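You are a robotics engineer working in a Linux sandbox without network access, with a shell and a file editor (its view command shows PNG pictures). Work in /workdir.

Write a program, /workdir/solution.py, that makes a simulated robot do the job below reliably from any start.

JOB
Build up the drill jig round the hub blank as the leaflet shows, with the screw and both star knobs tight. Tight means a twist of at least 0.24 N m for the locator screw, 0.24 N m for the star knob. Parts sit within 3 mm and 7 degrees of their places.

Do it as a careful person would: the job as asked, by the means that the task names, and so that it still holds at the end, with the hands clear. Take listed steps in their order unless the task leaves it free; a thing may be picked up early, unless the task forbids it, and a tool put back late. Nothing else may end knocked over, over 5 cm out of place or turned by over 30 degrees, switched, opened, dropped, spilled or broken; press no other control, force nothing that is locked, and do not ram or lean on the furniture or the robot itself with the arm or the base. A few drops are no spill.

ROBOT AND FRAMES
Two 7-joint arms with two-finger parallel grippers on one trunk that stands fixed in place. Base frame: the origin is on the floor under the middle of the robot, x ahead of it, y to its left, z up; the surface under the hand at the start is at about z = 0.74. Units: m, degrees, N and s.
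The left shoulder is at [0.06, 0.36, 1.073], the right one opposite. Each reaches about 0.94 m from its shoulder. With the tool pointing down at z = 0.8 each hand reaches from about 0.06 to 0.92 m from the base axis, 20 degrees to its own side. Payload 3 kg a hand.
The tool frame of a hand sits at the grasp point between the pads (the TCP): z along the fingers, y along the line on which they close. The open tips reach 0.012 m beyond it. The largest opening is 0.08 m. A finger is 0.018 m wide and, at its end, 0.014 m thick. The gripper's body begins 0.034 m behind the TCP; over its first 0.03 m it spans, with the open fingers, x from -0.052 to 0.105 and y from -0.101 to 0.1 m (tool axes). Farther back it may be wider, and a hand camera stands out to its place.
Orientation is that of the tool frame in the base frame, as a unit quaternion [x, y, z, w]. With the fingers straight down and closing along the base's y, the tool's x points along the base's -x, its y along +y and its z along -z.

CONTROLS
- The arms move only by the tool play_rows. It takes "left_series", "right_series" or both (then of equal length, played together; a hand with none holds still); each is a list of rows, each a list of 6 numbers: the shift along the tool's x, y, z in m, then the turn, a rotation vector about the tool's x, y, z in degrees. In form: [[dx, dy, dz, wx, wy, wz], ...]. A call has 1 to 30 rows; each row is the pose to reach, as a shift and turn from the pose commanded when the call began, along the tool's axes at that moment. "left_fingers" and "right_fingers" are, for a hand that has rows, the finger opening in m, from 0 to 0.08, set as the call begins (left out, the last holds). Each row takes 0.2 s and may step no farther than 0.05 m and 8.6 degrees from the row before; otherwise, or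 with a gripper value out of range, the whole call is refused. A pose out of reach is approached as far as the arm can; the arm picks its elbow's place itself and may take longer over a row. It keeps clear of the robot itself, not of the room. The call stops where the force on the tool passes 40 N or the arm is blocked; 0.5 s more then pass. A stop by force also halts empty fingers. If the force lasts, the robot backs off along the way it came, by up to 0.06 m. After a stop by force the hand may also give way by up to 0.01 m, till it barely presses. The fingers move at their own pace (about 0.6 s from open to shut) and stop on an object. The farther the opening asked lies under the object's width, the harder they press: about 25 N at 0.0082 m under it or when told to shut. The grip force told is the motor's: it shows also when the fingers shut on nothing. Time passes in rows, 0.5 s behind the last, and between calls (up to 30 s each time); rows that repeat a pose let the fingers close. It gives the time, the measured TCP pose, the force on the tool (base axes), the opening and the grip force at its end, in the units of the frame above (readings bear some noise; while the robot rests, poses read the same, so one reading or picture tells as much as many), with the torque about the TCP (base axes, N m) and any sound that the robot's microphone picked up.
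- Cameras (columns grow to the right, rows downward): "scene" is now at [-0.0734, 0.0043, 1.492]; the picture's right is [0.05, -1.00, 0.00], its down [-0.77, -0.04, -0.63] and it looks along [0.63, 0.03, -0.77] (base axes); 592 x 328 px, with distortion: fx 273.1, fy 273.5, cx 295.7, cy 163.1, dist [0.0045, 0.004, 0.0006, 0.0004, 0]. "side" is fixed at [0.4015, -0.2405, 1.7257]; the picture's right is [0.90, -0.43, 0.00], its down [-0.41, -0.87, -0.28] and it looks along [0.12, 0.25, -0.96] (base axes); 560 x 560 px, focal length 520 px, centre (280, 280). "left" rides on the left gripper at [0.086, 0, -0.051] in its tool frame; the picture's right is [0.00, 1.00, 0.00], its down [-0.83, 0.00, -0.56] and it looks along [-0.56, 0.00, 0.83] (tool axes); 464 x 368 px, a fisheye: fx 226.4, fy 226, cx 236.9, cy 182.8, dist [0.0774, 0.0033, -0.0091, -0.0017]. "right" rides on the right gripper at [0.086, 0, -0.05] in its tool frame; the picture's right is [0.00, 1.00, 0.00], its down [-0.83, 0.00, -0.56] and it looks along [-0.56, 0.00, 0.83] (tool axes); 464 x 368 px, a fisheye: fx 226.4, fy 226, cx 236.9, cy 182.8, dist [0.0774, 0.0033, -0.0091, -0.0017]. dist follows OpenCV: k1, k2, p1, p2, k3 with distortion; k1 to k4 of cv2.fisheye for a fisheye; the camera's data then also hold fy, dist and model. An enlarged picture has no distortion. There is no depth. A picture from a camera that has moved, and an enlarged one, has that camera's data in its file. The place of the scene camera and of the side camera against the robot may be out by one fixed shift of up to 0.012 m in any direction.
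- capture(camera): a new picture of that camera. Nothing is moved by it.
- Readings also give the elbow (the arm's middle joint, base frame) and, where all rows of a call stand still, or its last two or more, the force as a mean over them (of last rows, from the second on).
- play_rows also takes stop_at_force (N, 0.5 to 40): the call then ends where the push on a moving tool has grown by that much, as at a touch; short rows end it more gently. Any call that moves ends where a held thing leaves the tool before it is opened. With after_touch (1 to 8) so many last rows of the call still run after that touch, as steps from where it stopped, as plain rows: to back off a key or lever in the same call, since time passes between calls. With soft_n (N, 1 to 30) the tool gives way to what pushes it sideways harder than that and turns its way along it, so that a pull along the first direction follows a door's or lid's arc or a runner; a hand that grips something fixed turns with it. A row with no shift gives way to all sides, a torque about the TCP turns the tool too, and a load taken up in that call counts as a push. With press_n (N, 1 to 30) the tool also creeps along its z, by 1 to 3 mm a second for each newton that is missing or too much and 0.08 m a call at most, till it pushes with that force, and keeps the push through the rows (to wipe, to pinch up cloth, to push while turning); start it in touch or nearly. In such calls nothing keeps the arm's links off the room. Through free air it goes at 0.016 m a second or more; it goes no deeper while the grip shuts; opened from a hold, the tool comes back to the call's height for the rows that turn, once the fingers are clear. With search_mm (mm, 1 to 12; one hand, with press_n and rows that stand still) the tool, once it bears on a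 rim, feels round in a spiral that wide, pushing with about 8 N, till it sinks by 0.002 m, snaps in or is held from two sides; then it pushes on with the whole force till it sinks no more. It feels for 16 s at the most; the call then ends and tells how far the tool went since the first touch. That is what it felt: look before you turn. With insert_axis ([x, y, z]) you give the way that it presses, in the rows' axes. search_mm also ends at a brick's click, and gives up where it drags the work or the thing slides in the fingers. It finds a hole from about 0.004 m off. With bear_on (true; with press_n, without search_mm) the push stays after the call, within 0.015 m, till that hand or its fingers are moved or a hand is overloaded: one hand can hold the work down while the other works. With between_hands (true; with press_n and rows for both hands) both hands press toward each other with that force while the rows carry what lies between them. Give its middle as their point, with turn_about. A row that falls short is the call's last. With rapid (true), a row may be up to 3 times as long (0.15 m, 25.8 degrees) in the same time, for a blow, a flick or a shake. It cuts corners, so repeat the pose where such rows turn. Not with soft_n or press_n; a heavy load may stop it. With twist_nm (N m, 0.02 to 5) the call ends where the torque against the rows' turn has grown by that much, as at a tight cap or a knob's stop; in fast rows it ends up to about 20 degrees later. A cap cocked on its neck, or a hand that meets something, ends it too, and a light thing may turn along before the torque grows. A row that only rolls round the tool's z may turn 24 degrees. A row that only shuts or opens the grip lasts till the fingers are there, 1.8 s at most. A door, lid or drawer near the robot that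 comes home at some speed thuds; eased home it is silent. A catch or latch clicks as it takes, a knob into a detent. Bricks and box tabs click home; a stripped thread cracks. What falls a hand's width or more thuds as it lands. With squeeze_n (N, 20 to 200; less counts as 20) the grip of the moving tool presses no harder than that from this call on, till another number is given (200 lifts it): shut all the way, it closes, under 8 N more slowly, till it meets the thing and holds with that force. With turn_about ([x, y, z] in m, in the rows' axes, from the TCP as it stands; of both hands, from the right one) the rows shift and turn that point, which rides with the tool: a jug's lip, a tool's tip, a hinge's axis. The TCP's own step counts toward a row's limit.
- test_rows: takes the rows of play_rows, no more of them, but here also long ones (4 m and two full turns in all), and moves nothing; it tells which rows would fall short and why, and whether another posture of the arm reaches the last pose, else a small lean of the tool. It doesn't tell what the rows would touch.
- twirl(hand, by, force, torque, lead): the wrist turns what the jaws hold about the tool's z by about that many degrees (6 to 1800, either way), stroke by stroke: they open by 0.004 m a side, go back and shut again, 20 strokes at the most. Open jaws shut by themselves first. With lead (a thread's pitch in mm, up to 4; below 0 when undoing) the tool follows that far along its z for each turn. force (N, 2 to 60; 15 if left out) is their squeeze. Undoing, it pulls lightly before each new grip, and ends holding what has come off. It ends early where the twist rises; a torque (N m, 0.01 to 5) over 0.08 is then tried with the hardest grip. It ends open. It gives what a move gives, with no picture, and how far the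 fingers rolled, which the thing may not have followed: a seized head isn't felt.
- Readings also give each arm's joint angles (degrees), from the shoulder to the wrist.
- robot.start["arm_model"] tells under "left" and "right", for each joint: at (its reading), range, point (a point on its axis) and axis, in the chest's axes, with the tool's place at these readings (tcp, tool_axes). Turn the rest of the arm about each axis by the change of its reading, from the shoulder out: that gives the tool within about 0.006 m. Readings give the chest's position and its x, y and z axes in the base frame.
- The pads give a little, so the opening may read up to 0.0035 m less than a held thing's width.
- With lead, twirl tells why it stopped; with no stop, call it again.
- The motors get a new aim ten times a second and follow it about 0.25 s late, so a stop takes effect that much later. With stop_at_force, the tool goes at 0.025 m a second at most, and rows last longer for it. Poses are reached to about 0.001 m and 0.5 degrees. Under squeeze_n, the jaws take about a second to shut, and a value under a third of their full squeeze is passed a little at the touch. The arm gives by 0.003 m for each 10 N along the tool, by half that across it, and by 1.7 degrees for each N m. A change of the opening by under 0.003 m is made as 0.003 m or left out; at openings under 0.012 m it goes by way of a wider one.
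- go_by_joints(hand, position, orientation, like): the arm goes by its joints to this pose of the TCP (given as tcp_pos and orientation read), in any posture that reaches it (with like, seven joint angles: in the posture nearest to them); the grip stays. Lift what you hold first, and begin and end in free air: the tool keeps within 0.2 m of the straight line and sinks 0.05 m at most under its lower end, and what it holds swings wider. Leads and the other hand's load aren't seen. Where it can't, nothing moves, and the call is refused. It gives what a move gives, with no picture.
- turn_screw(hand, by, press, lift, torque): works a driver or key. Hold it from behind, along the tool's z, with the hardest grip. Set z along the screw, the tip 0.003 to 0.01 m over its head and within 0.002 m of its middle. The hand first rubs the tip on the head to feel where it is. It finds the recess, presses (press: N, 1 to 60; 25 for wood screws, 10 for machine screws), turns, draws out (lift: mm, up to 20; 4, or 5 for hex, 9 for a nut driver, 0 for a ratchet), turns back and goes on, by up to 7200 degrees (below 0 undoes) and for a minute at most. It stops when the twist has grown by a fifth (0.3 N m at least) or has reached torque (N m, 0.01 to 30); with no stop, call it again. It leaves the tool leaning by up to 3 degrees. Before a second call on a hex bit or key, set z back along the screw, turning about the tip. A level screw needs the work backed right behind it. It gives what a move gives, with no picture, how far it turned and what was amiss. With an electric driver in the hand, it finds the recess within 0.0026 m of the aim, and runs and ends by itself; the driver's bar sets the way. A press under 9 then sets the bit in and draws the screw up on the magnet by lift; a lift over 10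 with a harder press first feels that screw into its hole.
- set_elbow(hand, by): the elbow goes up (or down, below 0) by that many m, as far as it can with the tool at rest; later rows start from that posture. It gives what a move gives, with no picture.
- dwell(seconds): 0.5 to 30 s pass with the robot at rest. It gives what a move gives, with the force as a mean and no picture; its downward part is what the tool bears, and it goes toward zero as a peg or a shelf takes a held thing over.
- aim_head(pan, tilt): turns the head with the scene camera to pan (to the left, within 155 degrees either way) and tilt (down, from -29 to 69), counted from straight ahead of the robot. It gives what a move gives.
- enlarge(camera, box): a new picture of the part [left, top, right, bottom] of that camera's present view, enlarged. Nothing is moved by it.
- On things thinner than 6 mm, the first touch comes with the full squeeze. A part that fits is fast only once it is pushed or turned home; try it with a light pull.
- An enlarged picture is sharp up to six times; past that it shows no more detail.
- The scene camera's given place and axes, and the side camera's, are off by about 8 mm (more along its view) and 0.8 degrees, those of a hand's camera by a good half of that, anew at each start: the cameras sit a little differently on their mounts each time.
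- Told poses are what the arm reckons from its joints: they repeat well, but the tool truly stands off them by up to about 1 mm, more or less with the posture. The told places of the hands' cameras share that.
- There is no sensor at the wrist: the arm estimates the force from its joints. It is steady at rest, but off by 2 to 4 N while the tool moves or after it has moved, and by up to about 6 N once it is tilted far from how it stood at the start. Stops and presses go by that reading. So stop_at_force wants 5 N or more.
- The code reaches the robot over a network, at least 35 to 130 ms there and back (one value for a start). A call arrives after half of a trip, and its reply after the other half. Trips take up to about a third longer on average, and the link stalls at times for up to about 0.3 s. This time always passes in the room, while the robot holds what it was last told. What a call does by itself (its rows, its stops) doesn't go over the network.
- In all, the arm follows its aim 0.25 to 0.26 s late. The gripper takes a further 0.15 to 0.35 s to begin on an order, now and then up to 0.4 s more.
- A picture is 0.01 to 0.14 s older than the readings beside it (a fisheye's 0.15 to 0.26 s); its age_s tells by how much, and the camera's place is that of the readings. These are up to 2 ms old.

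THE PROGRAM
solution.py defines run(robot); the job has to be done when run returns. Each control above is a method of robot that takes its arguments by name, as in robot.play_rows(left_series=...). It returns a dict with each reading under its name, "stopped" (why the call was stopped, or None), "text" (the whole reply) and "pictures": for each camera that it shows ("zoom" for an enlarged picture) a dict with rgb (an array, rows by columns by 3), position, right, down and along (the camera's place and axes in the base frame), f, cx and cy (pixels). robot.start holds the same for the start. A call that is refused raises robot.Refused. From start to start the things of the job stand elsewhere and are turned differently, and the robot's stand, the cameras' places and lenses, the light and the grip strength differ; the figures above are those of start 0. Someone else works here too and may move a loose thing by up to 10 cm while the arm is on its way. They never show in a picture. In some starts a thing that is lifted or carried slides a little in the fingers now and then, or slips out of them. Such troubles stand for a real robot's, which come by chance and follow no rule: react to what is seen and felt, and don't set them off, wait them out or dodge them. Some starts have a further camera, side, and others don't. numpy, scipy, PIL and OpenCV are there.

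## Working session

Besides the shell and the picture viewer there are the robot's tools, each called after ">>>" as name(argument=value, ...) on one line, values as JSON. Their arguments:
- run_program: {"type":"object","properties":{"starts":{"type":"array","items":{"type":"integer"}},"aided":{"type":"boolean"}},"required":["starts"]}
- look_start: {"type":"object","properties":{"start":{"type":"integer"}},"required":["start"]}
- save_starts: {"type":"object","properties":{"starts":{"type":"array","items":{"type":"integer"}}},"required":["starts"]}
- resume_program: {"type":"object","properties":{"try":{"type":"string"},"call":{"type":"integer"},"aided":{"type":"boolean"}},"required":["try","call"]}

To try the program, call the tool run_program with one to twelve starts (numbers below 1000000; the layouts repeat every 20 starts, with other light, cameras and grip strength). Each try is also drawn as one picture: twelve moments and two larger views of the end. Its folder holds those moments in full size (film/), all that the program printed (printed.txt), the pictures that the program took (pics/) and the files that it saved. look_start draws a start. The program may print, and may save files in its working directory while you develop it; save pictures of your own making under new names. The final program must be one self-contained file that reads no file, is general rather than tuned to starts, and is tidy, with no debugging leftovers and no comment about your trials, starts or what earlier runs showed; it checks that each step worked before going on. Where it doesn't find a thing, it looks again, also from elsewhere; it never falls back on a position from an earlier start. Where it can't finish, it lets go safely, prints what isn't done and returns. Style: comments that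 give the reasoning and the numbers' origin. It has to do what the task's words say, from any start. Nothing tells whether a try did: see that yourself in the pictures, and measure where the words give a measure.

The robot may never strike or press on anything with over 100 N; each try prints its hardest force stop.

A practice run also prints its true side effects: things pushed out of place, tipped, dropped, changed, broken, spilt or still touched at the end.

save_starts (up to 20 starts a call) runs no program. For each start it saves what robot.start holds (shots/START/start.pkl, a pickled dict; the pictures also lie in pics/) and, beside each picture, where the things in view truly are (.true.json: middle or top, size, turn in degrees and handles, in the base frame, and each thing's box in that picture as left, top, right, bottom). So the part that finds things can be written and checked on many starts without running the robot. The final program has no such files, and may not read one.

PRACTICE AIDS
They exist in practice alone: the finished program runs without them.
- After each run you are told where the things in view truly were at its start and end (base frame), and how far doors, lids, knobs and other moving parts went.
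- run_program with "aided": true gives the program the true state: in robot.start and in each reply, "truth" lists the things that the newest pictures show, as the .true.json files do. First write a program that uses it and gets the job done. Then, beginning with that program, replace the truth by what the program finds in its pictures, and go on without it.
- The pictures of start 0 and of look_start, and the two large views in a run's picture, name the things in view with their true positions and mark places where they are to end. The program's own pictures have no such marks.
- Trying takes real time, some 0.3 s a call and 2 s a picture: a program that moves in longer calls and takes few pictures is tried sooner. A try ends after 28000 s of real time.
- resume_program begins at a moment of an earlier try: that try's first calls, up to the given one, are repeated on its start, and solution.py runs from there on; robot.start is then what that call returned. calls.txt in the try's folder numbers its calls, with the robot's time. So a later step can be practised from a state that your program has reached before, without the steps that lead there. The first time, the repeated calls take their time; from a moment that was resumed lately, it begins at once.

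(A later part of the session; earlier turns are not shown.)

```bash
cd /workdir && wc -l src/* dev/* && cat src/10_head.py src/20_shapes.py
```

```text
    112 src/10_head.py
    242 src/20_shapes.py
    267 src/30_vision.py
    155 src/40_arm.py
    142 src/50_bench.py
    421 src/60_job.py
      0 dev/__pycache__
     66 dev/cal0.py
     95 dev/core.py
    722 dev/found.pkl
      1 dev/lg.sh
     54 dev/lib0.py
      1 dev/m0_left.npy
      2 dev/main.py
      2 dev/mk.sh
     15 dev/mont.py
    183 dev/mounts.pkl
   2480 totalwc: dev/__pycache__: Is a directory
```

```bash
cd /workdir && cat src/30_vision.py src/40_arm.py
```

```text
# ---------------------------------------------------------------------------
# Pictures, and fitting shapes to their edges
# ---------------------------------------------------------------------------

def sample(image, pixels):
    """Bilinear values of an image at pixels of any array shape; zero outside it."""
    flat = pixels.reshape(-1, 2).astype(np.float32)
    padded = np.resize(flat, (-(-len(flat) // 512), 512, 2))  # remap wants a modest width
    values = cv2.remap(image, padded, None, cv2.INTER_LINEAR)
    return values.reshape(padded.shape[0] * 512, -1)[:len(flat)].reshape(*pixels.shape[:-1], -1)


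class Lens:
    """The geometry of one picture: a pinhole, or a fisheye by OpenCV's model."""

    def __init__(self, picture, pose):
        self.pose = pose
        self.focal = np.array([picture["f"], picture.get("fy", picture["f"])])
        self.centre = np.array([picture["cx"], picture["cy"]])
        self.size = np.array(picture["rgb"].shape[1::-1])
        self.bend = picture["dist"] if picture.get("model") == "fisheye" else None

    def project(self, points):
        local = self.pose.into(points)
        if self.bend is None:
            return local[..., :2] / np.maximum(local[..., 2:], 1e-3) * self.focal + self.centre
        angle = np.arctan2(length(local[..., :2]), local[..., 2])
        bent = angle * np.polyval([*self.bend[::-1], 1], angle ** 2)
        return unit(local[..., :2]) * bent[..., None] * self.focal + self.centre

    def inside(self, pixels, margin=2):
        return ((pixels > margin) & (pixels < self.size - 1 - margin)).all(-1)

    def on_level(self, pixels, height):
        """Where the rays of an enlarged picture's pixels meet a level plane."""
        rays = np.c_[(np.reshape(pixels, (-1, 2)) - self.centre) / self.focal, np.ones(np.size(pixels) // 2)]
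        rays = rays @ self.pose.axes.T
        return self.pose.pos + rays * (height - self.pose.pos[2]) / np.minimum(rays[:, 2:], -0.3)

    def pixel_size(self, point):
        return length(point - self.pose.pos) / self.focal[0]


class Area:
    """A rectangle of the bench, cut into square cells."""

    def __init__(self, low, high, cell):
        self.low, self.cell = np.array(low[:2]), cell
        self.shape = tuple(np.ceil((np.array(high[:2]) - self.low) / cell).astype(int))

    def place(self, cells, height):
        cells = np.asarray(cells)
        return np.concatenate([self.low + cells * self.cell, np.broadcast_to(height, cells.shape[:-1])[..., None]], -1)

    def points(self, height):
        return self.place(np.moveaxis(np.indices(self.shape), 0, -1), height)

    def cells(self, points):
        cells = np.round((points[:, :2] - self.low) / self.cell).astype(int)
        return tuple(cells[((cells >= 0) & (cells < self.shape)).all(1)].T)


def told_camera(picture):
    axes = np.column_stack([picture["right"], picture["down"], picture["along"]])
    return Pose(picture["position"], Rotation.from_matrix(axes).as_matrix())


class View(Lens):
    """A hand camera's picture, with the camera's calibrated pose and the hand's pose and opening."""

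    def __init__(self, picture, side, mount, tool, opening):
        self.side, self.told = side, told_camera(picture)
        super().__init__(picture, self.told @ mount)
        self.rgb, self.tool, self.opening = picture["rgb"], tool, opening
        self.blockers = []  # (shape, pose) of things known to stand in the picture
        # In the logarithm, edges on black parts count like those on bright ones.
        self.shade = np.log(self.rgb.astype(np.float32) + 20)
        self.fields = {}

    @cached_property
    def colours(self):
        """Warmth, greenness and lightness of each pixel against the bench top's, as logarithms.

        The colour cast changes from picture to picture. The bench top serves as
        the reference because it is the bluest large surface in sight.
        """
        logs = np.log(cv2.GaussianBlur(self.rgb.astype(np.float32), (0, 0), 1.2) + 8)
        colours = logs @ np.array([[1, -0.5, 1 / 3], [0, 1, 1 / 3], [-1, -0.5, 1 / 3]], np.float32)
        some = colours[::4, ::4].reshape(-1, 3)
        bench = some[abs(some[:, 0] - np.percentile(some[:, 0], 12)) < 0.08]
        return colours - np.median(bench, 0)

    @cached_property
    def fine_slopes(self):
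        return self.slopes(1.0)

    def slopes(self, blur):
        smooth = cv2.GaussianBlur(self.shade, (0, 0), blur)
        return [cv2.Sobel(smooth, -1, *order, scale=blur / 8) for order in ((1, 0), (0, 1))]

    def from_above(self, image, area, height):
        """The image as it lies on a level plane, in the cells of an Area."""
        points = area.points(height)
        return sample(image, self.project(points)), self.shows(points.reshape(-1, 3)).reshape(area.shape)

    def edge_field(self, blur):
        """Per pixel the edge's doubled direction as a vector, whose length saturates at 1.

        Doubling makes dark-to-bright and bright-to-dark the same, as shiny
        parts need, and lets clutter average out to zero.
        """
        blur = float(np.clip(2 ** (round(2 * np.log2(blur)) / 2), 0.7, 8))
        if blur not in self.fields:
            across, down = self.slopes(max(0.7, blur * 0.6))
            field = np.stack([(across ** 2 - down ** 2).mean(2), 2 * (across * down).mean(2)], 2)
            field /= length(field)[..., None] + 0.03 ** 2  # half value: a step of 8 % in brightness
            self.fields[blur] = cv2.GaussianBlur(field, (0, 0), blur * 0.5)
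        return self.fields[blur]

    def shows(self, points, own=None):
        """Which points lie in the picture, hidden neither by the fingers nor by another shape."""
        seen = self.inside(self.project(points))
        for shape, pose in self.blockers:
            if shape is not own:
                seen &= ~shape.hides(pose.into(points), pose.into(self.pose.pos))
        local, eye = self.tool.into(points), self.tool.into(self.pose.pos)
        for low, high in hand_boxes(self.opening)[:7]:
            seen &= ~behind_box(local, eye, low - 0.5 * MM, high + 0.5 * MM)
        return seen

    def outline(self, shape, pose):
        """The shape's visible edge points (base frame), their pixels and their normals there."""
        points, tangents = shape.edges(pose.into(self.pose.pos))
        points, tangents = pose.out(points), tangents @ pose.axes.T
        seen = self.shows(points, shape)
        points, tangents = points[seen], tangents[seen]
        pixels = self.project(points)
        along = unit(self.project(points + 0.1 * MM * tangents) - pixels)
        return points, pixels, along[:, ::-1] * [1, -1]


def agreement(views, shape, pose, shifts, slack):
    """How well the shape's edges match the views (0 to 1) at each shift, within `slack`."""
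    total, count = np.zeros(len(shifts)), 0
    for view in views:
        points, _, normals = view.outline(shape, pose)
        if len(points):
            field = view.edge_field(slack / view.pixel_size(pose.pos))
            found = sample(field, view.project(points + shifts[:, None]))
            wanted = np.c_[normals[:, 0] ** 2 - normals[:, 1] ** 2, 2 * normals.prod(1)]
            total += (found * wanted).sum((1, 2))
            count += len(points)
    return total / max(count, 30)


def match(views, shape, pose, slack=0.3 * MM):
    return agreement(views, shape, pose, np.zeros((1, 3)), slack)[0]


def search(views, shape, poses, shifts, slack):
    """The best of the poses, each tried at all shifts."""
    scores = np.array([agreement(views, shape, pose, shifts, slack) for pose in poses])
    which, where = np.unravel_index(scores.argmax(), scores.shape)
    return poses[which].moved(shifts[where])


def edge_gaps(view, shape, pose, reach):
    """Looks across each edge of the shape for the picture's edge.

    Gives the points, the direction in which each one's move shows in the
    picture, how far it has to move that way, and a weight.
    """
    points, pixels, normals = view.outline(shape, pose)
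    if not len(points):
        return points, points, np.zeros(0), np.zeros(0)
    span = max(reach / view.pixel_size(pose.pos), 1.5)
    offsets = steps(1.5 * span, 0.5)
    spots = pixels[:, None] + offsets[:, None] * normals[:, None]
    across, down = (sample(slope, spots) for slope in view.fine_slopes)
    strength = length(across * normals[:, None, :1] + down * normals[:, None, 1:])
    peak = np.zeros_like(strength, bool)
    peak[:, 1:-1] = (strength[:, 1:-1] >= strength[:, :-2]) & (strength[:, 1:-1] > strength[:, 2:])
    merit = peak * strength / (strength + 0.1) * np.exp(-0.5 * (offsets / span) ** 2)
    rows, best = np.arange(len(points)), np.clip(merit.argmax(1), 1, len(offsets) - 2)
    before, at, after = (strength[rows, best + k] for k in (-1, 0, 1))
    gap = offsets[best] + 0.25 * np.clip((before - after) / (before - 2 * at + after - 1e-9), -1, 1)
    # Pixels along the normal for a metre along each of the base's axes.
    rate = np.stack([((view.project(points + 0.1 * MM * axis) - pixels) * normals).sum(1)
                     for axis in np.eye(3)], 1) / (0.1 * MM)
    weight = peak[rows, best] * at ** 2 / (at ** 2 + 0.04 ** 2)
    return points, unit(rate), gap / length(rate), weight


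def robust_step(design, gaps, weights, prior, drift, scale):
    """Least squares that discounts gaps over `scale`; `prior` holds the unknowns' deviations.

    Neighbouring edge points err together, so each counts as good to 0.5 mm only.
    """
    step = np.zeros(design.shape[1])
    for _ in range(6):
        trust = weights / (1 + ((gaps - design @ step) / scale) ** 2) / (0.5 * MM) ** 2
        step = np.linalg.solve((design.T * trust) @ design + np.diag(prior ** -2.0),
                               (design.T * trust) @ gaps - drift / prior ** 2)
    return step


def deviations(shift, rise, tilt, yaw):
    return np.r_[shift, shift, rise, np.radians([tilt, tilt, yaw])]


def refine(views, shape, pose, prior, reach=1.2 * MM):
    """Shifts the shape, and turns it about its grip point, until its edges lie on the pictures' edges."""
    drift, pivot = np.zeros(6), Pose(UP * shape.grip)
    for span in np.geomspace(reach, 0.35 * MM, 5):
        found = [edge_gaps(view, shape, pose, span) for view in views]
        points, ways, gaps, weights = (np.concatenate(column) for column in zip(*found))
        design = np.c_[ways, np.cross(points - pose.out(pivot.pos), ways)]
        step = robust_step(design, gaps, weights, prior, drift, span / 2)
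        pose, drift = (pose @ pivot).nudged(step) @ pivot.inverse(), drift + step
    return pose


def locate(views, shape, pose, reach, prior, yaws=(0,)):
    """Finds a shape whose place is known to within `reach` sideways; gives its pose and its match."""
    step = max(reach / 6, 0.5 * MM)
    poses = [Pose(pose.pos, spin(yaw) @ pose.axes) for yaw in yaws]
    pose = search(views, shape, poses, grid(steps(reach, step), steps(reach, step), [0]), step)
    pose = refine(views, shape, pose, prior, max(step, 1.2 * MM))
    return pose, match(views, shape, pose)


def fit_mount(views, fits, jig):
    """The camera's offset on its mount, and the jig's pose, from the jig as fitted in each view alone."""
    marks = np.array([*BASE.holes, *(stud + UP * BASE.height for stud in BASE.studs)])
    seen = [view.project(fit.out(marks)) for view, fit in zip(views, fits)]
    prior = np.r_[[5 * MM] * 3, np.radians([0.5] * 3), deviations(0.02, 0.02, 0.4, 10)]

    def unpack(values):
        return Pose(np.zeros(3)).nudged(values[:6]), jig.nudged(values[6:])

    def errors(values):
        mount, pose = unpack(values)
        gaps = []
        for view, pixels in zip(views, seen):
            view.pose = view.told @ mount
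            gaps.append((view.project(pose.out(marks)) - pixels) * view.pixel_size(pose.pos))
        return np.r_[np.ravel(gaps) / (0.3 * MM), values / prior]

    best = least_squares(errors, np.zeros(12), x_scale=prior, loss="soft_l1").x
    return *unpack(best), np.sqrt(np.mean(errors(best)[:-12] ** 2)) * 0.3 * MM


def hand_boxes(opening):
    """The hand as boxes (low corner, high corner) in the tool frame: fingers first, then the rest."""
    half = opening / 2 / MM
    boxes = []
    for width, inner, outer, back, front in ((9, 0.5, 14, -7, 12), (10, 5, 20, -16, -7),
                                             (10.5, 6, 27, -34, -16)):
        boxes += [((-width, half + inner, back), (width, half + outer, front)),
                  ((-width, -half - outer, back), (width, -half - inner, front))]
    boxes += [((-23, -101, -100), (23, 101, -34)),  # body
              ((-52, -17, -100), (-23, 17, -48)),  # the small box on its back
              ((23, -17, -100), (106, 17, -48)),  # camera and its arm
              ((-48, -105, -300), (48, 105, -100))]  # wrist, with its handle and cable
    return np.array(boxes) * MM


# ---------------------------------------------------------------------------
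# One arm with its gripper and camera
# ---------------------------------------------------------------------------

class Trouble(Exception):
    """A step did not work as planned."""


def hand_axes(yaw, lean=np.zeros(3)):
    """The tool's axes: pointing down, turned by `yaw`, then leant by a level rotation vector."""
    return turn(lean) @ spin(yaw) @ DOWN


class Arm:
    def __init__(self, robot, side):
        self.robot, self.side = robot, side
        self.sign = 1 if side == "left" else -1
        self.model = robot.start["arm_model"][side]
        self.shoulder = np.add(robot.start["chest position"], self.model["point"][0])
        self.read(robot.start)
        self.aim = self.pose  # rows count from the pose last commanded
        self.held = None  # a Thing, with its pose in the tool frame
        self.lens_picture = robot.start["pictures"][side]
        self.told_mount = self.pose.inverse() @ told_camera(self.lens_picture)
        self.mount = Pose(np.zeros(3))  # the true camera in the frame of the told one

    def read(self, reply):
        self.pose = Pose(reply[self.side + "_tcp_pos"],
                         Rotation.from_quat(reply[self.side + "_orientation"]).as_matrix())
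        self.opening = reply[self.side + "_width"]
        self.force = np.array(reply[self.side + "_force"])
        self.joints = np.array(reply[self.side + "_joint angles"])
        return reply

    def middle_yaw(self, pos):
        """The yaw at which the last joint (-209 to 119 degrees) is in the middle of its range."""
        return heading(pos - self.shoulder) - self.sign * 45

    def spare_reach(self, tool):
        """How much farther the elbow could stretch at this pose.

        The wrist's centre lies 0.21 behind the TCP and 0.088 beside the tool's
        axis, and gets at most 0.719 away from the shoulder.
        """
        shoulder = tool.into(self.shoulder) + [0, 0, 0.21]
        return 0.719 - np.hypot(length(shoulder[:2]) - 0.088, shoulder[2])

    def coordinates(self, pose):
        """Place, lean and yaw. Going straight in these never winds the wrist through its stop."""
        lean = swing(-UP, pose.axis)
        middle = self.middle_yaw(pose.pos)
        yaw = heading((lean.T @ pose.axes @ DOWN)[:, 0])
        return np.r_[pose.pos, turn_vector(lean), middle + wrap(yaw - middle)]

    def rows(self, poses):
        return [[*self.aim.into(pose.pos).tolist(), *turn_vector(self.aim.axes.T @ pose.axes).tolist()]
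                for pose in poses]

    def play(self, poses, fingers=None, **options):
        options[self.side + "_series"] = self.rows(poses)
        if fingers is not None:
            options[self.side + "_fingers"] = float(np.clip(fingers, 0, 0.08))
        reply = self.read(self.robot.play_rows(**options))
        # The robot does not tell its commanded pose, and stops and feeling moves change it. So the
        # reckoned one is drawn towards the measured one: gently while the gap is no more than the
        # joints' sticking (under 1 mm and half a degree), else all the way.
        shift = self.pose.pos - poses[-1].pos
        twist = turn_vector(self.pose.axes @ poses[-1].axes.T)
        self.aim = poses[-1].nudged(np.r_[shift * (1 if length(shift) > MM else 0.35),
                                          np.radians(twist) * (1 if length(twist) > 0.6 else 0.35)])
        return reply

    def work(self, control, **options):
        """Runs one of the robot's own routines, which leaves the hand where it ends."""
        reply = self.read(control(hand=self.side, **options))
        self.aim = self.pose
        return reply

    def path(self, start, goal, stride):
        """Rows from start to goal that speed up and slow down over two rows each."""
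        first, change = self.coordinates(start), self.coordinates(goal) - self.coordinates(start)
        upright = max(length(first[3:6]), length(first[3:6] + change[3:6])) < 1
        if upright and length(change[:3]) < MM:
            turning = abs(change[6]) / 20  # a pure roll may take 24 degrees a row, any other turn 8.6
        else:
            turning = (length(change[3:6]) + abs(change[6])) / 8.2
        need = max(length(change[:3]) / stride, turning)
        paces = np.ones(max(1, int(np.ceil(need))))
        if length(change[:3]) > 20 * MM and stride > 10 * MM:
            paces = np.r_[0.4, paces[1:], 0.45, 0.15]
        places = first + np.cumsum(paces / paces.sum())[:, None] * change
        return [Pose(place[:3], hand_axes(place[6], place[3:6])) for place in places]

    def go(self, *goals, stride=0.048, rest=0, fingers=None, **options):
        """Moves through the goals; gives why the move was stopped, or None."""
        poses = []
        for goal in goals:
            start = poses[-1] if poses else self.aim
            if goal is goals[-1] and not poses or not start.matches(goal):
                poses += self.path(start, goal, stride)
        poses += poses[-1:] * rest
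        while poses:
            # A call takes 30 rows, and a rotation vector is unique below half a turn only.
            near = [length(turn_vector(self.aim.axes.T @ pose.axes)) < 150 for pose in poses[:30]]
            count = (near + [False]).index(False)
            stopped = self.play(poses[:count], fingers, **options)["stopped"]
            if stopped:
                return stopped
            poses, fingers = poses[count:], None
        return None

    def move(self, *goals, **options):
        """A move through free air."""
        stopped = self.go(*goals, **options)
        if stopped:
            raise Trouble(f"the {self.side} arm was stopped: {stopped}")

    def gap_to(self, goal):
        return length(self.pose.pos - goal.pos)

    def settle(self, goal):
        """A short move, repeated until the joints' sticking has left less than 0.4 mm sideways."""
        for _ in range(3):
            self.move(goal, stride=2 * MM, rest=1)
            if length((self.pose.pos - goal.pos)[:2]) < 0.4 * MM:
                return

    def search(self):
        """Has the robot feel round for the hole that the held thing has just missed."""
        self.play([self.aim] * 2, press_n=10, search_mm=3)
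        self.aim = self.pose

    def grip(self, opening):
        self.play([self.aim], fingers=opening)

    def holds(self):
        """The pads give, so the opening reads up to 3.5 mm less than the held thing's width."""
        return -3.5 * MM < self.opening - self.held.shape.width < 2 * MM

    def look_at_held(self):
        shape, hold = self.held
        return self.look(self.pose.out(hold.out(UP * shape.height / 2)), max(2 * shape.radius, shape.height) + 40 * MM)

    def look(self, point, span):
        """An enlarged picture, `span` wide at the point."""
        lens = Lens(self.lens_picture, self.pose @ self.told_mount @ self.mount)
        half = np.clip(span / 2 / lens.pixel_size(point), 36, 180)  # 36: it is sharp up to six times
        centre = np.clip(lens.project(np.array(point)), half, lens.size - half)
        return self.enlarge(np.r_[centre - half, centre + half].round().astype(int).tolist())

    def enlarge(self, box):
        picture = self.robot.enlarge(camera=self.side, box=box)["pictures"]["zoom"]
        return View(picture, self.side, self.mount, self.pose, self.opening)
```

```bash
cd /workdir && cat src/50_bench.py
```

```text
# ---------------------------------------------------------------------------
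# What is where on the bench
# ---------------------------------------------------------------------------

# Ranges of warmth, greenness and lightness against the bench top (see View.colours).
PAINTS = {
    "bench": ((-0.1, -0.06, -1.2), (0.06, 0.06, 0.6)),
    "steel": ((0.09, -0.06, -0.25), (0.36, 0.07, 9)),
    "black": ((0.04, -0.1, -9), (0.36, 0.04, -0.2)),
    "blue": ((-9, -0.1, -9), (-0.18, 0.1, 9)),
    "brass": ((0.5, 0.15, -9), (9, 9, 9)),
    "red": ((0.5, -9, -9), (9, -0.18, 9)),
    "yellow": ((0.8, 0.3, -9), (9, 9, 9)),
    "green": ((-9, 0.12, -9), (0.5, 9, 9)),
    "wood": ((0.45, -0.1, -9), (1.4, 0.22, 9)),
}


def painted(colours, paint):
    low, high = PAINTS[paint]
    return ((colours > low) & (colours < high)).all(-1)


def blobs(views, paint, height, smallest, largest):
    """Places, at this height, of the patches of a paint whose width lies between the bounds."""
    places = []
    for view in views:
        mask = cv2.morphologyEx(painted(view.colours, paint).astype(np.uint8), cv2.MORPH_OPEN, np.ones((3, 3)))
        _, _, stats, centres = cv2.connectedComponentsWithStats(mask)
        for stat, place in zip(stats[1:], view.on_level(centres[1:], TABLE + height)):
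            width = np.sqrt(stat[cv2.CC_STAT_AREA] * 4 / np.pi) * view.pixel_size(place)
            if smallest < width < largest and all(length(place - other) > smallest / 2 for other in places):
                places.append(place)
    return places


def paint_share(views, shape, pose):
    """How much of what the views show of the shape's top has its paint."""
    points = pose.out(shape.skin())
    hits = [painted(sample(view.colours, view.project(points)), shape.paint)[view.shows(points, shape)]
            for view in views]
    return np.concatenate(hits).sum() / max(sum(map(len, hits)), 10)


class Thing:
    """A shape at the place where it was last seen or put."""

    def __init__(self, shape, pose):
        self.shape, self.pose = shape, pose

    def __iter__(self):
        return iter((self.shape, self.pose))

    @property
    def middle(self):
        return self.pose.out(UP * self.shape.height / 2)

    def skin(self):
        return self.pose.out(self.shape.skin())

    def gap_to(self, point):
        """How far the point is from the thing, seen from above."""
        return length((self.skin() - point)[:, :2]).min()


def nearest_views(views, pose, shape):
    """Up to four views of the place, all by one arm: the two arms disagree by up to 3 mm."""
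    views = [view for view in views if view.shows(pose.out([UP * shape.height / 2, UP * shape.height])).all()]
    views.sort(key=lambda view: view.pixel_size(pose.pos))
    return max(([view for view in views[:5] if view.side == side][:4] for side in ("left", "right")), key=len)


def sightings(views, shape, wanted):
    """The wanted places at which the shape seems to stand, as (score, Thing)."""
    found = []
    for place in filter(wanted, blobs(views, shape.paint, shape.blob_height, 0.8 * shape.radius, 4.5 * shape.radius)):
        pose = Pose([*place[:2], TABLE])
        seeing = nearest_views(views, pose, shape)
        if seeing and paint_share(seeing, shape, pose) > 0.1:
            pose = locate(seeing, shape, pose, 12 * MM, deviations(5 * MM, 2 * MM, 0.01, 10), shape.search_yaws)[0]
            score = match(seeing, shape, pose, 0.7 * MM) * min(1, paint_share(seeing, shape, pose) / 0.6)
            found.append((score, Thing(shape, pose)))
    return found


def identify(views, missing, known, inside):
    """Finds the missing shapes: the best sightings that no other thing explains."""
    def vacant(place):
        return inside(place) and all(thing.gap_to(place) > 6 * MM for thing in [*known, *found])

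    found, missing = [], list(missing)
    # Large things go first, since their bores and knobs look like small parts.
    for large in (True, False):
        shapes = [shape for shape in dict.fromkeys(missing) if (shape.radius > 30 * MM) == large]
        options = [option for shape in shapes for option in sightings(views, shape, vacant)]
        for score, thing in sorted(options, key=lambda option: -option[0]):
            if score > 0.3 and thing.shape in missing and vacant(thing.pose.pos):
                found.append(thing)
                missing.remove(thing.shape)
    return found


class Bench:
    """A map of the bare bench top, and of the room that the things left unnamed may take up."""

    def __init__(self, views, middle, things):
        self.area = area = Area(middle - [0.45, 0.55, 0], middle + [0.3, 0.5, 0], 4 * MM)
        bare = wood = looks = 0
        for view in views:
            colours, seen = view.from_above(view.colours, area, TABLE)
            bare, wood = bare + (painted(colours, "bench") & seen), wood + (painted(colours, "wood") & seen)
            looks = looks + seen
        # Taller things hide the bench beside them in most views, so a third of the votes is enough.
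        bare, wood = bare > 0.3 * looks, ndimage.binary_opening(wood > 0.5 * looks, np.ones((3, 3)))
        beside = np.broadcast_to(bare.mean(0) < 0.1, area.shape)  # beyond the bench's side edge
        floor = ~np.maximum.accumulate(ndimage.binary_opening(bare), 0) & ~beside  # before its front edge
        named = self.footprints(thing for thing in things if thing.shape is not KEY) & ~wood
        taken = ndimage.binary_opening(~(bare | floor | named) | beside, np.ones((4, 4)))
        self.bare = ~taken & ~floor
        # The wooden tray is 15 mm high and the tallest block 40 mm. What reaches farther than 60 mm
        # from the bare bench is a neighbour's place, or a leaflet that leans back by 21 degrees or more.
        remote = ndimage.distance_transform_edt(taken) * area.cell > 60 * MM
        heights = np.where(remote, 0.15, np.where(wood, 15 * MM, 41 * MM) * (taken & ~beside))
        labels = ndimage.label(ndimage.binary_opening(taken & ~wood & ~beside, np.ones((3, 3))))[0]
        leaflets = np.isin(labels, labels[remote]) & (labels > 0)
        ramps = np.cumsum(leaflets, 0) * area.cell / np.tan(np.radians(21))
        heights[leaflets] = np.minimum(ramps[leaflets], 0.27)
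        self.heights = heights
        self.tops = area.points(TABLE + heights)[heights > 0]

    def footprints(self, things):
        covered = np.zeros(self.area.shape, bool)
        for thing in things:
            covered[self.area.cells(thing.skin())] = True
        return ndimage.binary_dilation(covered, np.ones((5, 5)))

    def free_spots(self, things, wanted):
        """Among the wanted places, those with the most bare bench round them."""
        room = ndimage.distance_transform_edt(self.bare & ~self.footprints(things))[::5, ::5]
        places = self.area.points(TABLE)[::5, ::5]
        room = np.minimum(room * wanted(places) * self.area.cell, 0.1)
        return places[room >= 0.8 * room.max()]
```

```bash
cd /workdir && cat src/60_job.py
```

```text
# ---------------------------------------------------------------------------
# The job
# ---------------------------------------------------------------------------

TRAVEL = TABLE + 0.245  # at this TCP height the hand's body passes over the 0.27 high leaflet
WIDE_VIEW = [100, 0, 374, 274]  # the part of a hand camera's picture that shows the bench below it


class Step:
    """A part and its seat in the jig's frame.

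    `host` is the step whose part guides it in, `entry` how far over its seat it first meets
    that part, and `thread` how far over its seat it has to be turned from, by `lead` mm a turn.
    """

    def __init__(self, shape, place, height, host=None, entry=0, thread=0, lead=0):
        self.shape, self.seat, self.host = shape, Pose([*place[:2], height * MM]), host
        self.entry, self.thread, self.lead = entry * MM, thread * MM, lead


def leaflet_steps():
    """The steps in the leaflet's order; the heights (mm) were measured by touch."""
    middle = (0, 0)
    base = Step(BASE, middle, 0)
    locator = Step(LOCATOR, middle, 17, base, entry=3)
    plate = Step(PLATE, middle, 62, base, entry=24.4)
    return [base, locator,
            Step(SCREW, middle, 8.7, locator, entry=35.3, thread=6.3, lead=1.25),
            *(Step(BUTTON, hole, 11, base, entry=9) for hole in BASE.holes),
            Step(HUB, middle, 29.5, base, entry=14.5),
            *(Step(SLEEVE, stud, 20, base, entry=66.4) for stud in BASE.studs),
            plate,
            *(Step(KNOB, stud, 74, plate, entry=12.4, thread=11, lead=1.5) for stud in BASE.studs),
            *(Step(LARGE_BUSH, hole, 62, plate, entry=12) for hole in PLATE.large_holes),
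            *(Step(SMALL_BUSH, hole, 62, plate, entry=12) for hole in PLATE.small_holes)]


def clearance(tool, opening, points):
    """The least gap between the points and the hand on its way along its axis to this pose."""
    local = tool.into(points)
    local = local[(local[:, 2] < 11.5 * MM) & (length(local[:, :2]) < 0.13), None]
    low, high = hand_boxes(opening).transpose(1, 0, 2)
    gaps = np.maximum(low - local, local - high)
    gaps[..., 2] = local[..., 2] - high[:, 2]
    return gaps.max(2).min(initial=1.0)


def grasp(shape, yaw, pitch):
    """The tool in the part's frame; pitched, it stays higher by what its tips' corners dip."""
    angle = np.radians(pitch)
    dip = (12 * np.cos(angle) + 9 * abs(np.sin(angle)) - 12) * MM
    return Pose(UP * (shape.grip + dip), hand_axes(yaw) @ turn([0, pitch, 0]))


def upright(pose):
    return Pose(pose.pos, spin(pose.yaw))


def backed_off(tool, distance):
    return tool.moved(-distance * tool.axis)


def overhead(tool):
    """The pose at travelling height from which the hand comes straight along its axis."""
    return backed_off(tool, max(TRAVEL - tool.pos[2], 0) / max(-tool.axis[2], 0.5))


class Job:
    def __init__(self, robot):
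        self.robot = robot
        self.arms = [Arm(robot, "left"), Arm(robot, "right")]
        self.steps = leaflet_steps()
        self.done = self.steps[:1]  # the base is there from the start
        self.jig = self.bench = None
        self.loose = []  # the key and the parts that stand on the bench
        self.bumps = []  # poses of the tool that ran into something
        self.surveys = 0

    # -- Moving about -------------------------------------------------------

    def park(self, arm):
        arm.move(overhead(arm.aim), Pose([0.35, arm.sign * 0.5, 1.05], DOWN))

    def travel(self, arm, goal, fingers=None):
        """Up, across and down to the goal, with the other arm out of the way."""
        for other in self.arms:
            if other is not arm and other.aim.pos[1] * other.sign < 0.49:
                self.park(other)
        arm.move(overhead(arm.aim), overhead(goal), goal, rest=1, fingers=fingers)

    def built(self, steps=None):
        return [Thing(step.shape, self.jig @ step.seat) for step in steps or self.done]

    def obstacles(self, things, place):
        points = np.vstack([self.bench.tops, *(thing.skin() for thing in things)])
        return points[length((points - place)[:, :2]) < 0.22]

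    def cost(self, arm, tool, opening, points):
        """How awkward a pose is; one unit counts like a millimetre less room for the hand."""
        wrist = abs(arm.coordinates(tool)[6] - arm.middle_yaw(tool.pos))
        if wrist > 150 or arm.spare_reach(tool) < 10 * MM:
            return np.inf
        bumps = sum(tool.matches(bump, 30 * MM, 35) for bump in self.bumps)
        tight = max(10 - clearance(tool, opening, points) / MM, 0)
        return tight + max(tight - 6, 0) + wrist / 60 + max(3 - arm.spare_reach(tool) / 0.03, 0) + 15 * bumps

    # -- Looking round ------------------------------------------------------

    def find_jig(self):
        """Finds the base by its green recess, then calibrates both hand cameras on it."""
        arm = self.arms[0]
        for lookout in ((0.55, 0.03), (0.55, -0.12), (0.55, 0.2), (0.68, 0.03), (0.45, 0.03)):
            self.travel(arm, Pose([*lookout, 1.05], DOWN))
            views = [arm.enlarge(WIDE_VIEW)]
            fits = [locate(views, BASE, Pose([*place[:2], TABLE]), 9 * MM, deviations(5 * MM, 8 * MM, 0.3, 4),
                           steps(90, 4) + half_turn)
                    for place in blobs(views, "green", 18 * MM, 10 * MM, 35 * MM) for half_turn in (0, 180)]
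            self.jig, fit = max(fits, key=lambda option: option[1], default=(None, 0))
            if fit > 0.45 and all(self.calibrate(each) for each in self.arms[::-1]):
                return
        raise Trouble("the jig's base was not found")

    def calibrate(self, arm):
        """Views the base from six sides, which tells how the camera really sits on the hand."""
        views, fits = [], []
        for yaw, back, height, lean in ((20, 0.04, 0.15, 0), (-60, 0.04, 0.15, 0), (-150, 0.04, 0.15, 0),
                                        (-90, 0, 0.17, -20), (-90, 0.02, 0.17, 22), (-30, 0, 0.22, 0)):
            axes = hand_axes(arm.sign * yaw)
            goal = Pose(self.jig.pos + UP * height - back * axes[:, 0], axes @ turn([0, lean, 0]))
            if views:
                arm.move(goal, rest=1)
            else:
                self.travel(arm, goal)
            views.append(arm.look(self.jig.pos + UP * 0.03, 0.22))
            fits.append(locate(views[-1:], BASE, self.jig, 20 * MM, deviations(10 * MM, 8 * MM, 0.5, 3))[0])
        mount, jig, error = fit_mount(views, fits, self.jig)
        print(f"{arm.side} camera calibrated to {error / MM:.2f} mm")
        if error < 0.7 * MM:
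            arm.mount, self.jig = mount, upright(jig)
        return error < 0.7 * MM

    def on_bench(self, place):
        """Whether a place belongs to this job's stretch of the bench, not to a neighbour's."""
        ahead, left, _ = place - self.jig.pos
        return -0.35 < ahead < 0.27 and -0.48 < left < 0.4

    def survey(self):
        """Pictures the whole bench, each time from other places, and finds what is not yet built in."""
        shift = level(0.03, 137 * self.surveys) * (self.surveys > 0)
        self.surveys += 1
        views = []
        for arm in sorted(self.arms, key=lambda arm: abs(arm.aim.pos[1])):
            near, far = (0.02, 0.21) if arm.sign > 0 else (-0.14, -0.33)
            for ahead, left in ((0.05, near), (0.05, far), (-0.09, far), (-0.09, near), (-0.23, near), (-0.23, far)):
                self.travel(arm, Pose(self.jig.pos + [ahead, left, 0] + shift, DOWN).at_height(TRAVEL), fingers=0.08)
                views.append(arm.enlarge(WIDE_VIEW))
        missing = [KEY] + [step.shape for step in self.steps if step not in self.done]
        self.loose = identify(views, missing, self.built(), self.on_bench)
        if self.bench is None:
            self.bench = Bench(views, self.jig.pos, self.built() + self.loose)
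        print(f"found {len(self.loose)} of {len(missing)} loose things")

    def see_jig(self, views, host, reach):
        """Brings the jig's pose up to date from the part that the next one goes into."""
        prior = deviations(3 * MM, 2 * MM, 0.2, 0.5)
        pose, fit = locate(views, host.shape, self.jig @ host.seat, reach, prior)
        if fit > 0.25:
            self.jig = upright(pose) @ host.seat.inverse()
        return fit > 0.25

    # -- Picking up and setting down ----------------------------------------

    def best_grasp(self, part, built):
        """The least awkward way to take a part, as (cost, arm, the tool in the part's frame)."""
        shape = part.shape
        points = self.obstacles([thing for thing in built + self.loose if thing is not part], part.pose.pos)
        options = []
        for pitch in shape.pitches:
            penalty = 4 + abs(pitch) / 10 if pitch else 0  # a pitched grip has to be changed later
            if options and min(option[0] for option in options) < penalty:
                break
            for arm, yaw in itertools.product(self.arms, shape.grip_yaws):
                tool = grasp(shape, yaw, pitch)
                options.append((self.cost(arm, part.pose @ tool, shape.opening, points) + penalty, arm, tool))
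        return min(options, key=lambda option: option[0])

    def pick(self, arm, part, tool):
        """Closes in on the part in three stages, looking at each, and lifts it."""
        shape, views = part.shape, []
        self.travel(arm, backed_off(part.pose @ tool, 70 * MM), fingers=shape.opening)
        for gap, reach, least in ((70, 9, 0.35), (25, 3, 0.3), (0, 2, 0.2)):
            goal = backed_off(part.pose @ tool, gap * MM)
            if views and arm.go(goal, stride=5 * MM, rest=1, stop_at_force=10) and arm.gap_to(goal) > 2 * MM:
                self.bumps.append(part.pose @ tool)
                raise Trouble(f"the hand met something on its way to the {shape.name}")
            views.append(arm.look(part.middle, 2 * shape.radius + (26 + 2 * reach) * MM))
            pose, fit = locate(views[-1:], shape, part.pose, reach * MM, deviations(5 * MM, 0.1 * MM, 0.01, 5),
                               steps(8, 4) if len(views) == 1 and len(shape.search_yaws) > 1 else (0,))
            if fit < least:
                self.loose.remove(part)
                raise Trouble(f"the {shape.name} is not where it was")
            part.pose = upright(refine(views, shape, pose, deviations(3 * MM, 3 * MM, 0.01, 3)))
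        hold = arm.pose.inverse() @ part.pose
        hold.pos[1] = 0  # the pads centre it
        arm.grip(0)
        self.loose.remove(part)
        arm.held = Thing(shape, hold)
        if not arm.holds():
            arm.grip(shape.opening)
            arm.held = None
            raise Trouble(f"the fingers did not close on the {shape.name}")
        arm.move(arm.aim.raised(12 * MM), stride=6 * MM)

    def see_held(self, arm, view):
        """Measures the held part again, as it may have slid or turned between the pads."""
        shape, hold = arm.held
        if not arm.holds():
            raise Trouble(f"the {shape.name} has slipped out of the fingers")
        pose = refine([view], shape, view.tool @ hold, deviations(0.5 * MM, 0.5 * MM, 0.3, 2))
        fit = match([view], shape, pose)
        tilted = [view.tool @ Pose(np.zeros(3), turn([0, pitch, 0])) @ hold for pitch in steps(24, 3)]
        slid = search([view], shape, tilted, -steps(7 * MM, 0.5 * MM)[:, None] * UP - 5 * MM * UP, 0.6 * MM)
        slid = refine([view], shape, slid, deviations(0.5 * MM, 1 * MM, 2, 2))
        slid_fit = match([view], shape, slid)
        print("   held", (view.tool.inverse() @ pose).pos / MM, round(pose.tilt, 1), round(fit, 2), "| slid",
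              (view.tool.inverse() @ slid).pos / MM, round(slid.tilt, 1), round(slid_fit, 2), "was", hold.pos / MM, arm.opening)
        if slid_fit > fit + 0.12:
            pose = slid
        if pose.tilt < 1.5:
            pose = Pose(pose.pos, swing(pose.axis, view.tool.axes @ hold.axis) @ pose.axes)
        arm.held.pose = view.tool.inverse() @ pose

    def best_tool(self, arm, poses):
        """Of the poses for the held part, the index of the one that is least awkward for the hand."""
        shape, hold = arm.held
        things = self.built() + self.loose
        points = {place: self.obstacles(things, place) for place in {tuple(pose.pos) for pose in poses}}
        costs = [self.cost(arm, pose @ hold.inverse(), shape.opening, points[tuple(pose.pos)]) for pose in poses]
        if min(costs) == np.inf:
            raise Trouble(f"the {arm.side} arm cannot bring the {shape.name} to its place")
        return int(np.argmin(costs))

    def release(self, arm):
        arm.grip(arm.held.shape.opening)
        arm.held = None
        arm.move(backed_off(arm.aim, 45 * MM), rest=1)

    def set_down(self, arm):
        """Stands the held part on a free spot of the bench, well away from the leaflet."""
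        def wanted(places):
            return (places[..., 0] < self.jig.pos[0] + 0.03) & (length((places - arm.shoulder)[..., :2]) < 0.72)

        shape = arm.held.shape
        spots = self.bench.free_spots(self.built() + self.loose, wanted)
        poses = [Pose([*spot[:2], self.jig.pos[2]], spin(yaw)) for spot in spots for yaw in range(0, 360, 30)]
        pose = poses[self.best_tool(arm, poses)]
        self.travel(arm, (pose @ arm.held.pose.inverse()).raised(25 * MM))
        self.see_held(arm, arm.look_at_held())
        goal = pose @ arm.held.pose.inverse()
        arm.move(goal.raised(6 * MM), stride=8 * MM)
        arm.go(goal.raised(-8 * MM), stride=1.5 * MM, stop_at_force=7)
        self.loose.append(Thing(shape, upright(arm.pose @ arm.held.pose).at_height(pose.pos[2])))
        self.release(arm)

    def fetch(self, shape):
        """Ends with a part of this shape held from straight above; gives the arm."""
        for _ in range(3):
            if not any(part.shape is shape for part in self.loose):
                self.survey()
            options = [(*self.best_grasp(part, self.built()), part) for part in self.loose if part.shape is shape]
            if not options:
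                raise Trouble(f"no {shape.name} was found")
            cost, arm, tool, part = min(options, key=lambda option: option[0])
            if cost == np.inf:
                raise Trouble(f"the {shape.name} is out of reach")
            print(f"   pick {arm.side} cost {cost:.1f} at {part.pose.pos} yaw {arm.coordinates(part.pose @ tool)[6]:.0f} pitch {180 - tool.tilt:.0f}")
            self.pick(arm, part, tool)
            if tool.tilt > 179:
                return arm
            self.set_down(arm)
        raise Trouble(f"the {shape.name} could not be taken from above")

    def make_room(self):
        """Moves into the open those parts that the growing jig would shut in."""
        for part in [part for part in self.loose if part.shape.radius < 30 * MM]:
            turn_of_part = max(k for k, step in enumerate(self.steps) if step.shape is part.shape)
            later = self.best_grasp(part, self.built(self.steps[:turn_of_part]))[0]
            if later > 14:
                cost, arm, tool = self.best_grasp(part, self.built())
                print("   make room", part.shape.name, later, cost)
                if cost < later - 3:
                    self.pick(arm, part, tool)
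                    self.set_down(arm)

    # -- Fitting the parts --------------------------------------------------

    def line_up(self, arm, step, yaws):
        """Brings the held thing over the step's seat by sight; gives the tool's pose for it there."""
        shape, views = arm.held.shape, []
        seats = [step.seat @ Pose(np.zeros(3), spin(yaw)) for yaw in yaws]
        seat = seats[self.best_tool(arm, [self.jig @ seat for seat in seats])]
        for gap, around, reach in ((55, 110, 6), (8, 50, 2)):
            goal = (self.jig @ seat @ arm.held.pose.inverse()).raised(step.entry + gap * MM)
            if views:
                arm.move(goal, stride=20 * MM, rest=1)
            else:
                self.travel(arm, goal)
            view = arm.look((self.jig @ seat).out(UP * (step.entry + gap * MM / 3)), 2 * shape.radius + around * MM)
            view.blockers = self.built()
            self.see_held(arm, view)
            view.blockers.append(Thing(shape, view.tool @ arm.held.pose))
            views.append(view)
            if not self.see_jig(views, step.host, reach * MM):
                raise Trouble(f"the {step.host.shape.name} is not where it was")
        return self.jig @ seat @ arm.held.pose.inverse()

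    def lower(self, arm, goal, entry):
        """Feels the held thing down into its place, which it first meets `entry` over the goal."""
        arm.move(goal.raised(entry + 3 * MM), stride=2 * MM, rest=1)
        arm.settle(goal.raised(entry + 2 * MM))
        arm.go(goal.raised(-4 * MM), stride=1.5 * MM, stop_at_force=8)
        print("   down", (arm.pose.pos - goal.pos) / MM, arm.force)
        for _ in range(2):
            if arm.pose.pos[2] - goal.pos[2] < min(2 * MM, 0.3 * entry):
                break
            arm.search()
            print("   searched", (arm.pose.pos - goal.pos) / MM, arm.force)
        if not arm.holds():
            raise Trouble(f"the {arm.held.shape.name} has slipped out of the fingers")
        return arm.pose.pos[2] - goal.pos[2]

    def screw_down(self, arm, step, torque):
        """Turns the held part down its thread with the fingers; they end open."""
        arm.held = None
        for _ in range(6):
            reply = arm.work(self.robot.twirl, by=1800, force=20, torque=torque, lead=step.lead)
            print("   twirl", arm.pose.pos, reply[arm.side + "_wrist_torque"])
            if reply["stopped"]:
                return
        raise Trouble(f"the {step.shape.name} does not get tight")

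    def check_seat(self, arm, step):
        """Looks at the part and its host in one picture; a part that is off counts as loose again."""
        shape, pose = step.shape, self.jig @ step.seat
        view = arm.look(pose.out(UP * shape.height / 2), 2 * shape.radius + 70 * MM)
        view.blockers = self.built(self.done + [step])
        self.see_jig([view], step.host, 1.5 * MM)
        seat = self.jig @ step.seat
        pose, fit = locate([view], shape, seat, 3 * MM, deviations(0.5 * MM, 2 * MM, 1.5, 5),
                           shape.search_yaws if shape is KNOB else (0,))
        print("   seat", (pose.pos - seat.pos) / MM, round(pose.tilt, 1), round(fit, 2))

    def fit(self, step):
        shape = step.shape
        arm = self.fetch(shape)
        goal = self.line_up(arm, step, shape.seat_yaws)
        short = self.lower(arm, goal.raised(step.thread), step.entry - step.thread)
        if short > 3 * MM:
            raise Trouble(f"the {shape.name} stays {short / MM:.0f} mm over its seat")
        if step.lead:
            self.screw_down(arm, step, 0.45 if shape is KNOB else 0.06)
            print("   turned to", (arm.pose.pos - goal.pos) / MM)
            arm.grip(shape.opening)
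            arm.move(backed_off(arm.aim, 45 * MM), rest=1)
        else:
            self.release(arm)
        self.check_seat(arm, step)
        self.done.append(step)

    def tighten_screw(self, screw):
        """Tightens the locator screw with the key and puts that back into its block."""
        arm = self.fetch(KEY)
        home = arm.aim.raised(-12 * MM) @ arm.held.pose
        head = Step(KEY, (0, 0), (screw.seat.pos[2] + SCREW.height) / MM, screw.host)
        goal = self.line_up(arm, head, KEY.seat_yaws)
        arm.settle(goal.raised(4 * MM))
        for _ in range(3):
            reply = arm.work(self.robot.turn_screw, by=1080, press=10, lift=5, torque=0.5)
            print("   key", (arm.pose.pos - goal.pos) / MM, reply[arm.side + "_wrist_torque"], arm.pose.tilt)
            arm.look_at_held()
            if reply["stopped"]:
                break
        arm.move(backed_off(arm.aim, 15 * MM), stride=4 * MM)
        self.travel(arm, (home @ arm.held.pose.inverse()).raised(55 * MM))
        self.see_held(arm, arm.look_at_held())
        short = self.lower(arm, home @ arm.held.pose.inverse(), 40 * MM)
        self.loose.append(Thing(KEY, home))
        self.release(arm)

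    def recover(self):
        """After trouble: the hands go up, and set down what they still hold."""
        for arm in self.arms:
            if arm.held and not arm.holds():
                arm.held = None
            arm.go(backed_off(arm.aim, 25 * MM), stride=5 * MM) if arm.aim.pos[2] < TRAVEL - 25 * MM else None
            arm.go(overhead(arm.aim))
            if arm.held:
                self.set_down(arm)

    def attempt(self, action, *arguments):
        """Tries an action up to five times."""
        for tries_left in range(4, -1, -1):
            try:
                return action(*arguments)
            except Trouble as trouble:
                print("trouble:", trouble)
                self.recover()
                if not tries_left:
                    raise

    def build(self):
        self.attempt(self.find_jig)
        self.attempt(self.survey)
        self.attempt(self.make_room)
        for step in self.steps[1:]:
            print("==", step.shape.name)
            self.attempt(self.fit, step)
            if step.shape is SCREW:
                self.attempt(self.tighten_screw, step)
        for arm in self.arms:
            self.park(arm)
```

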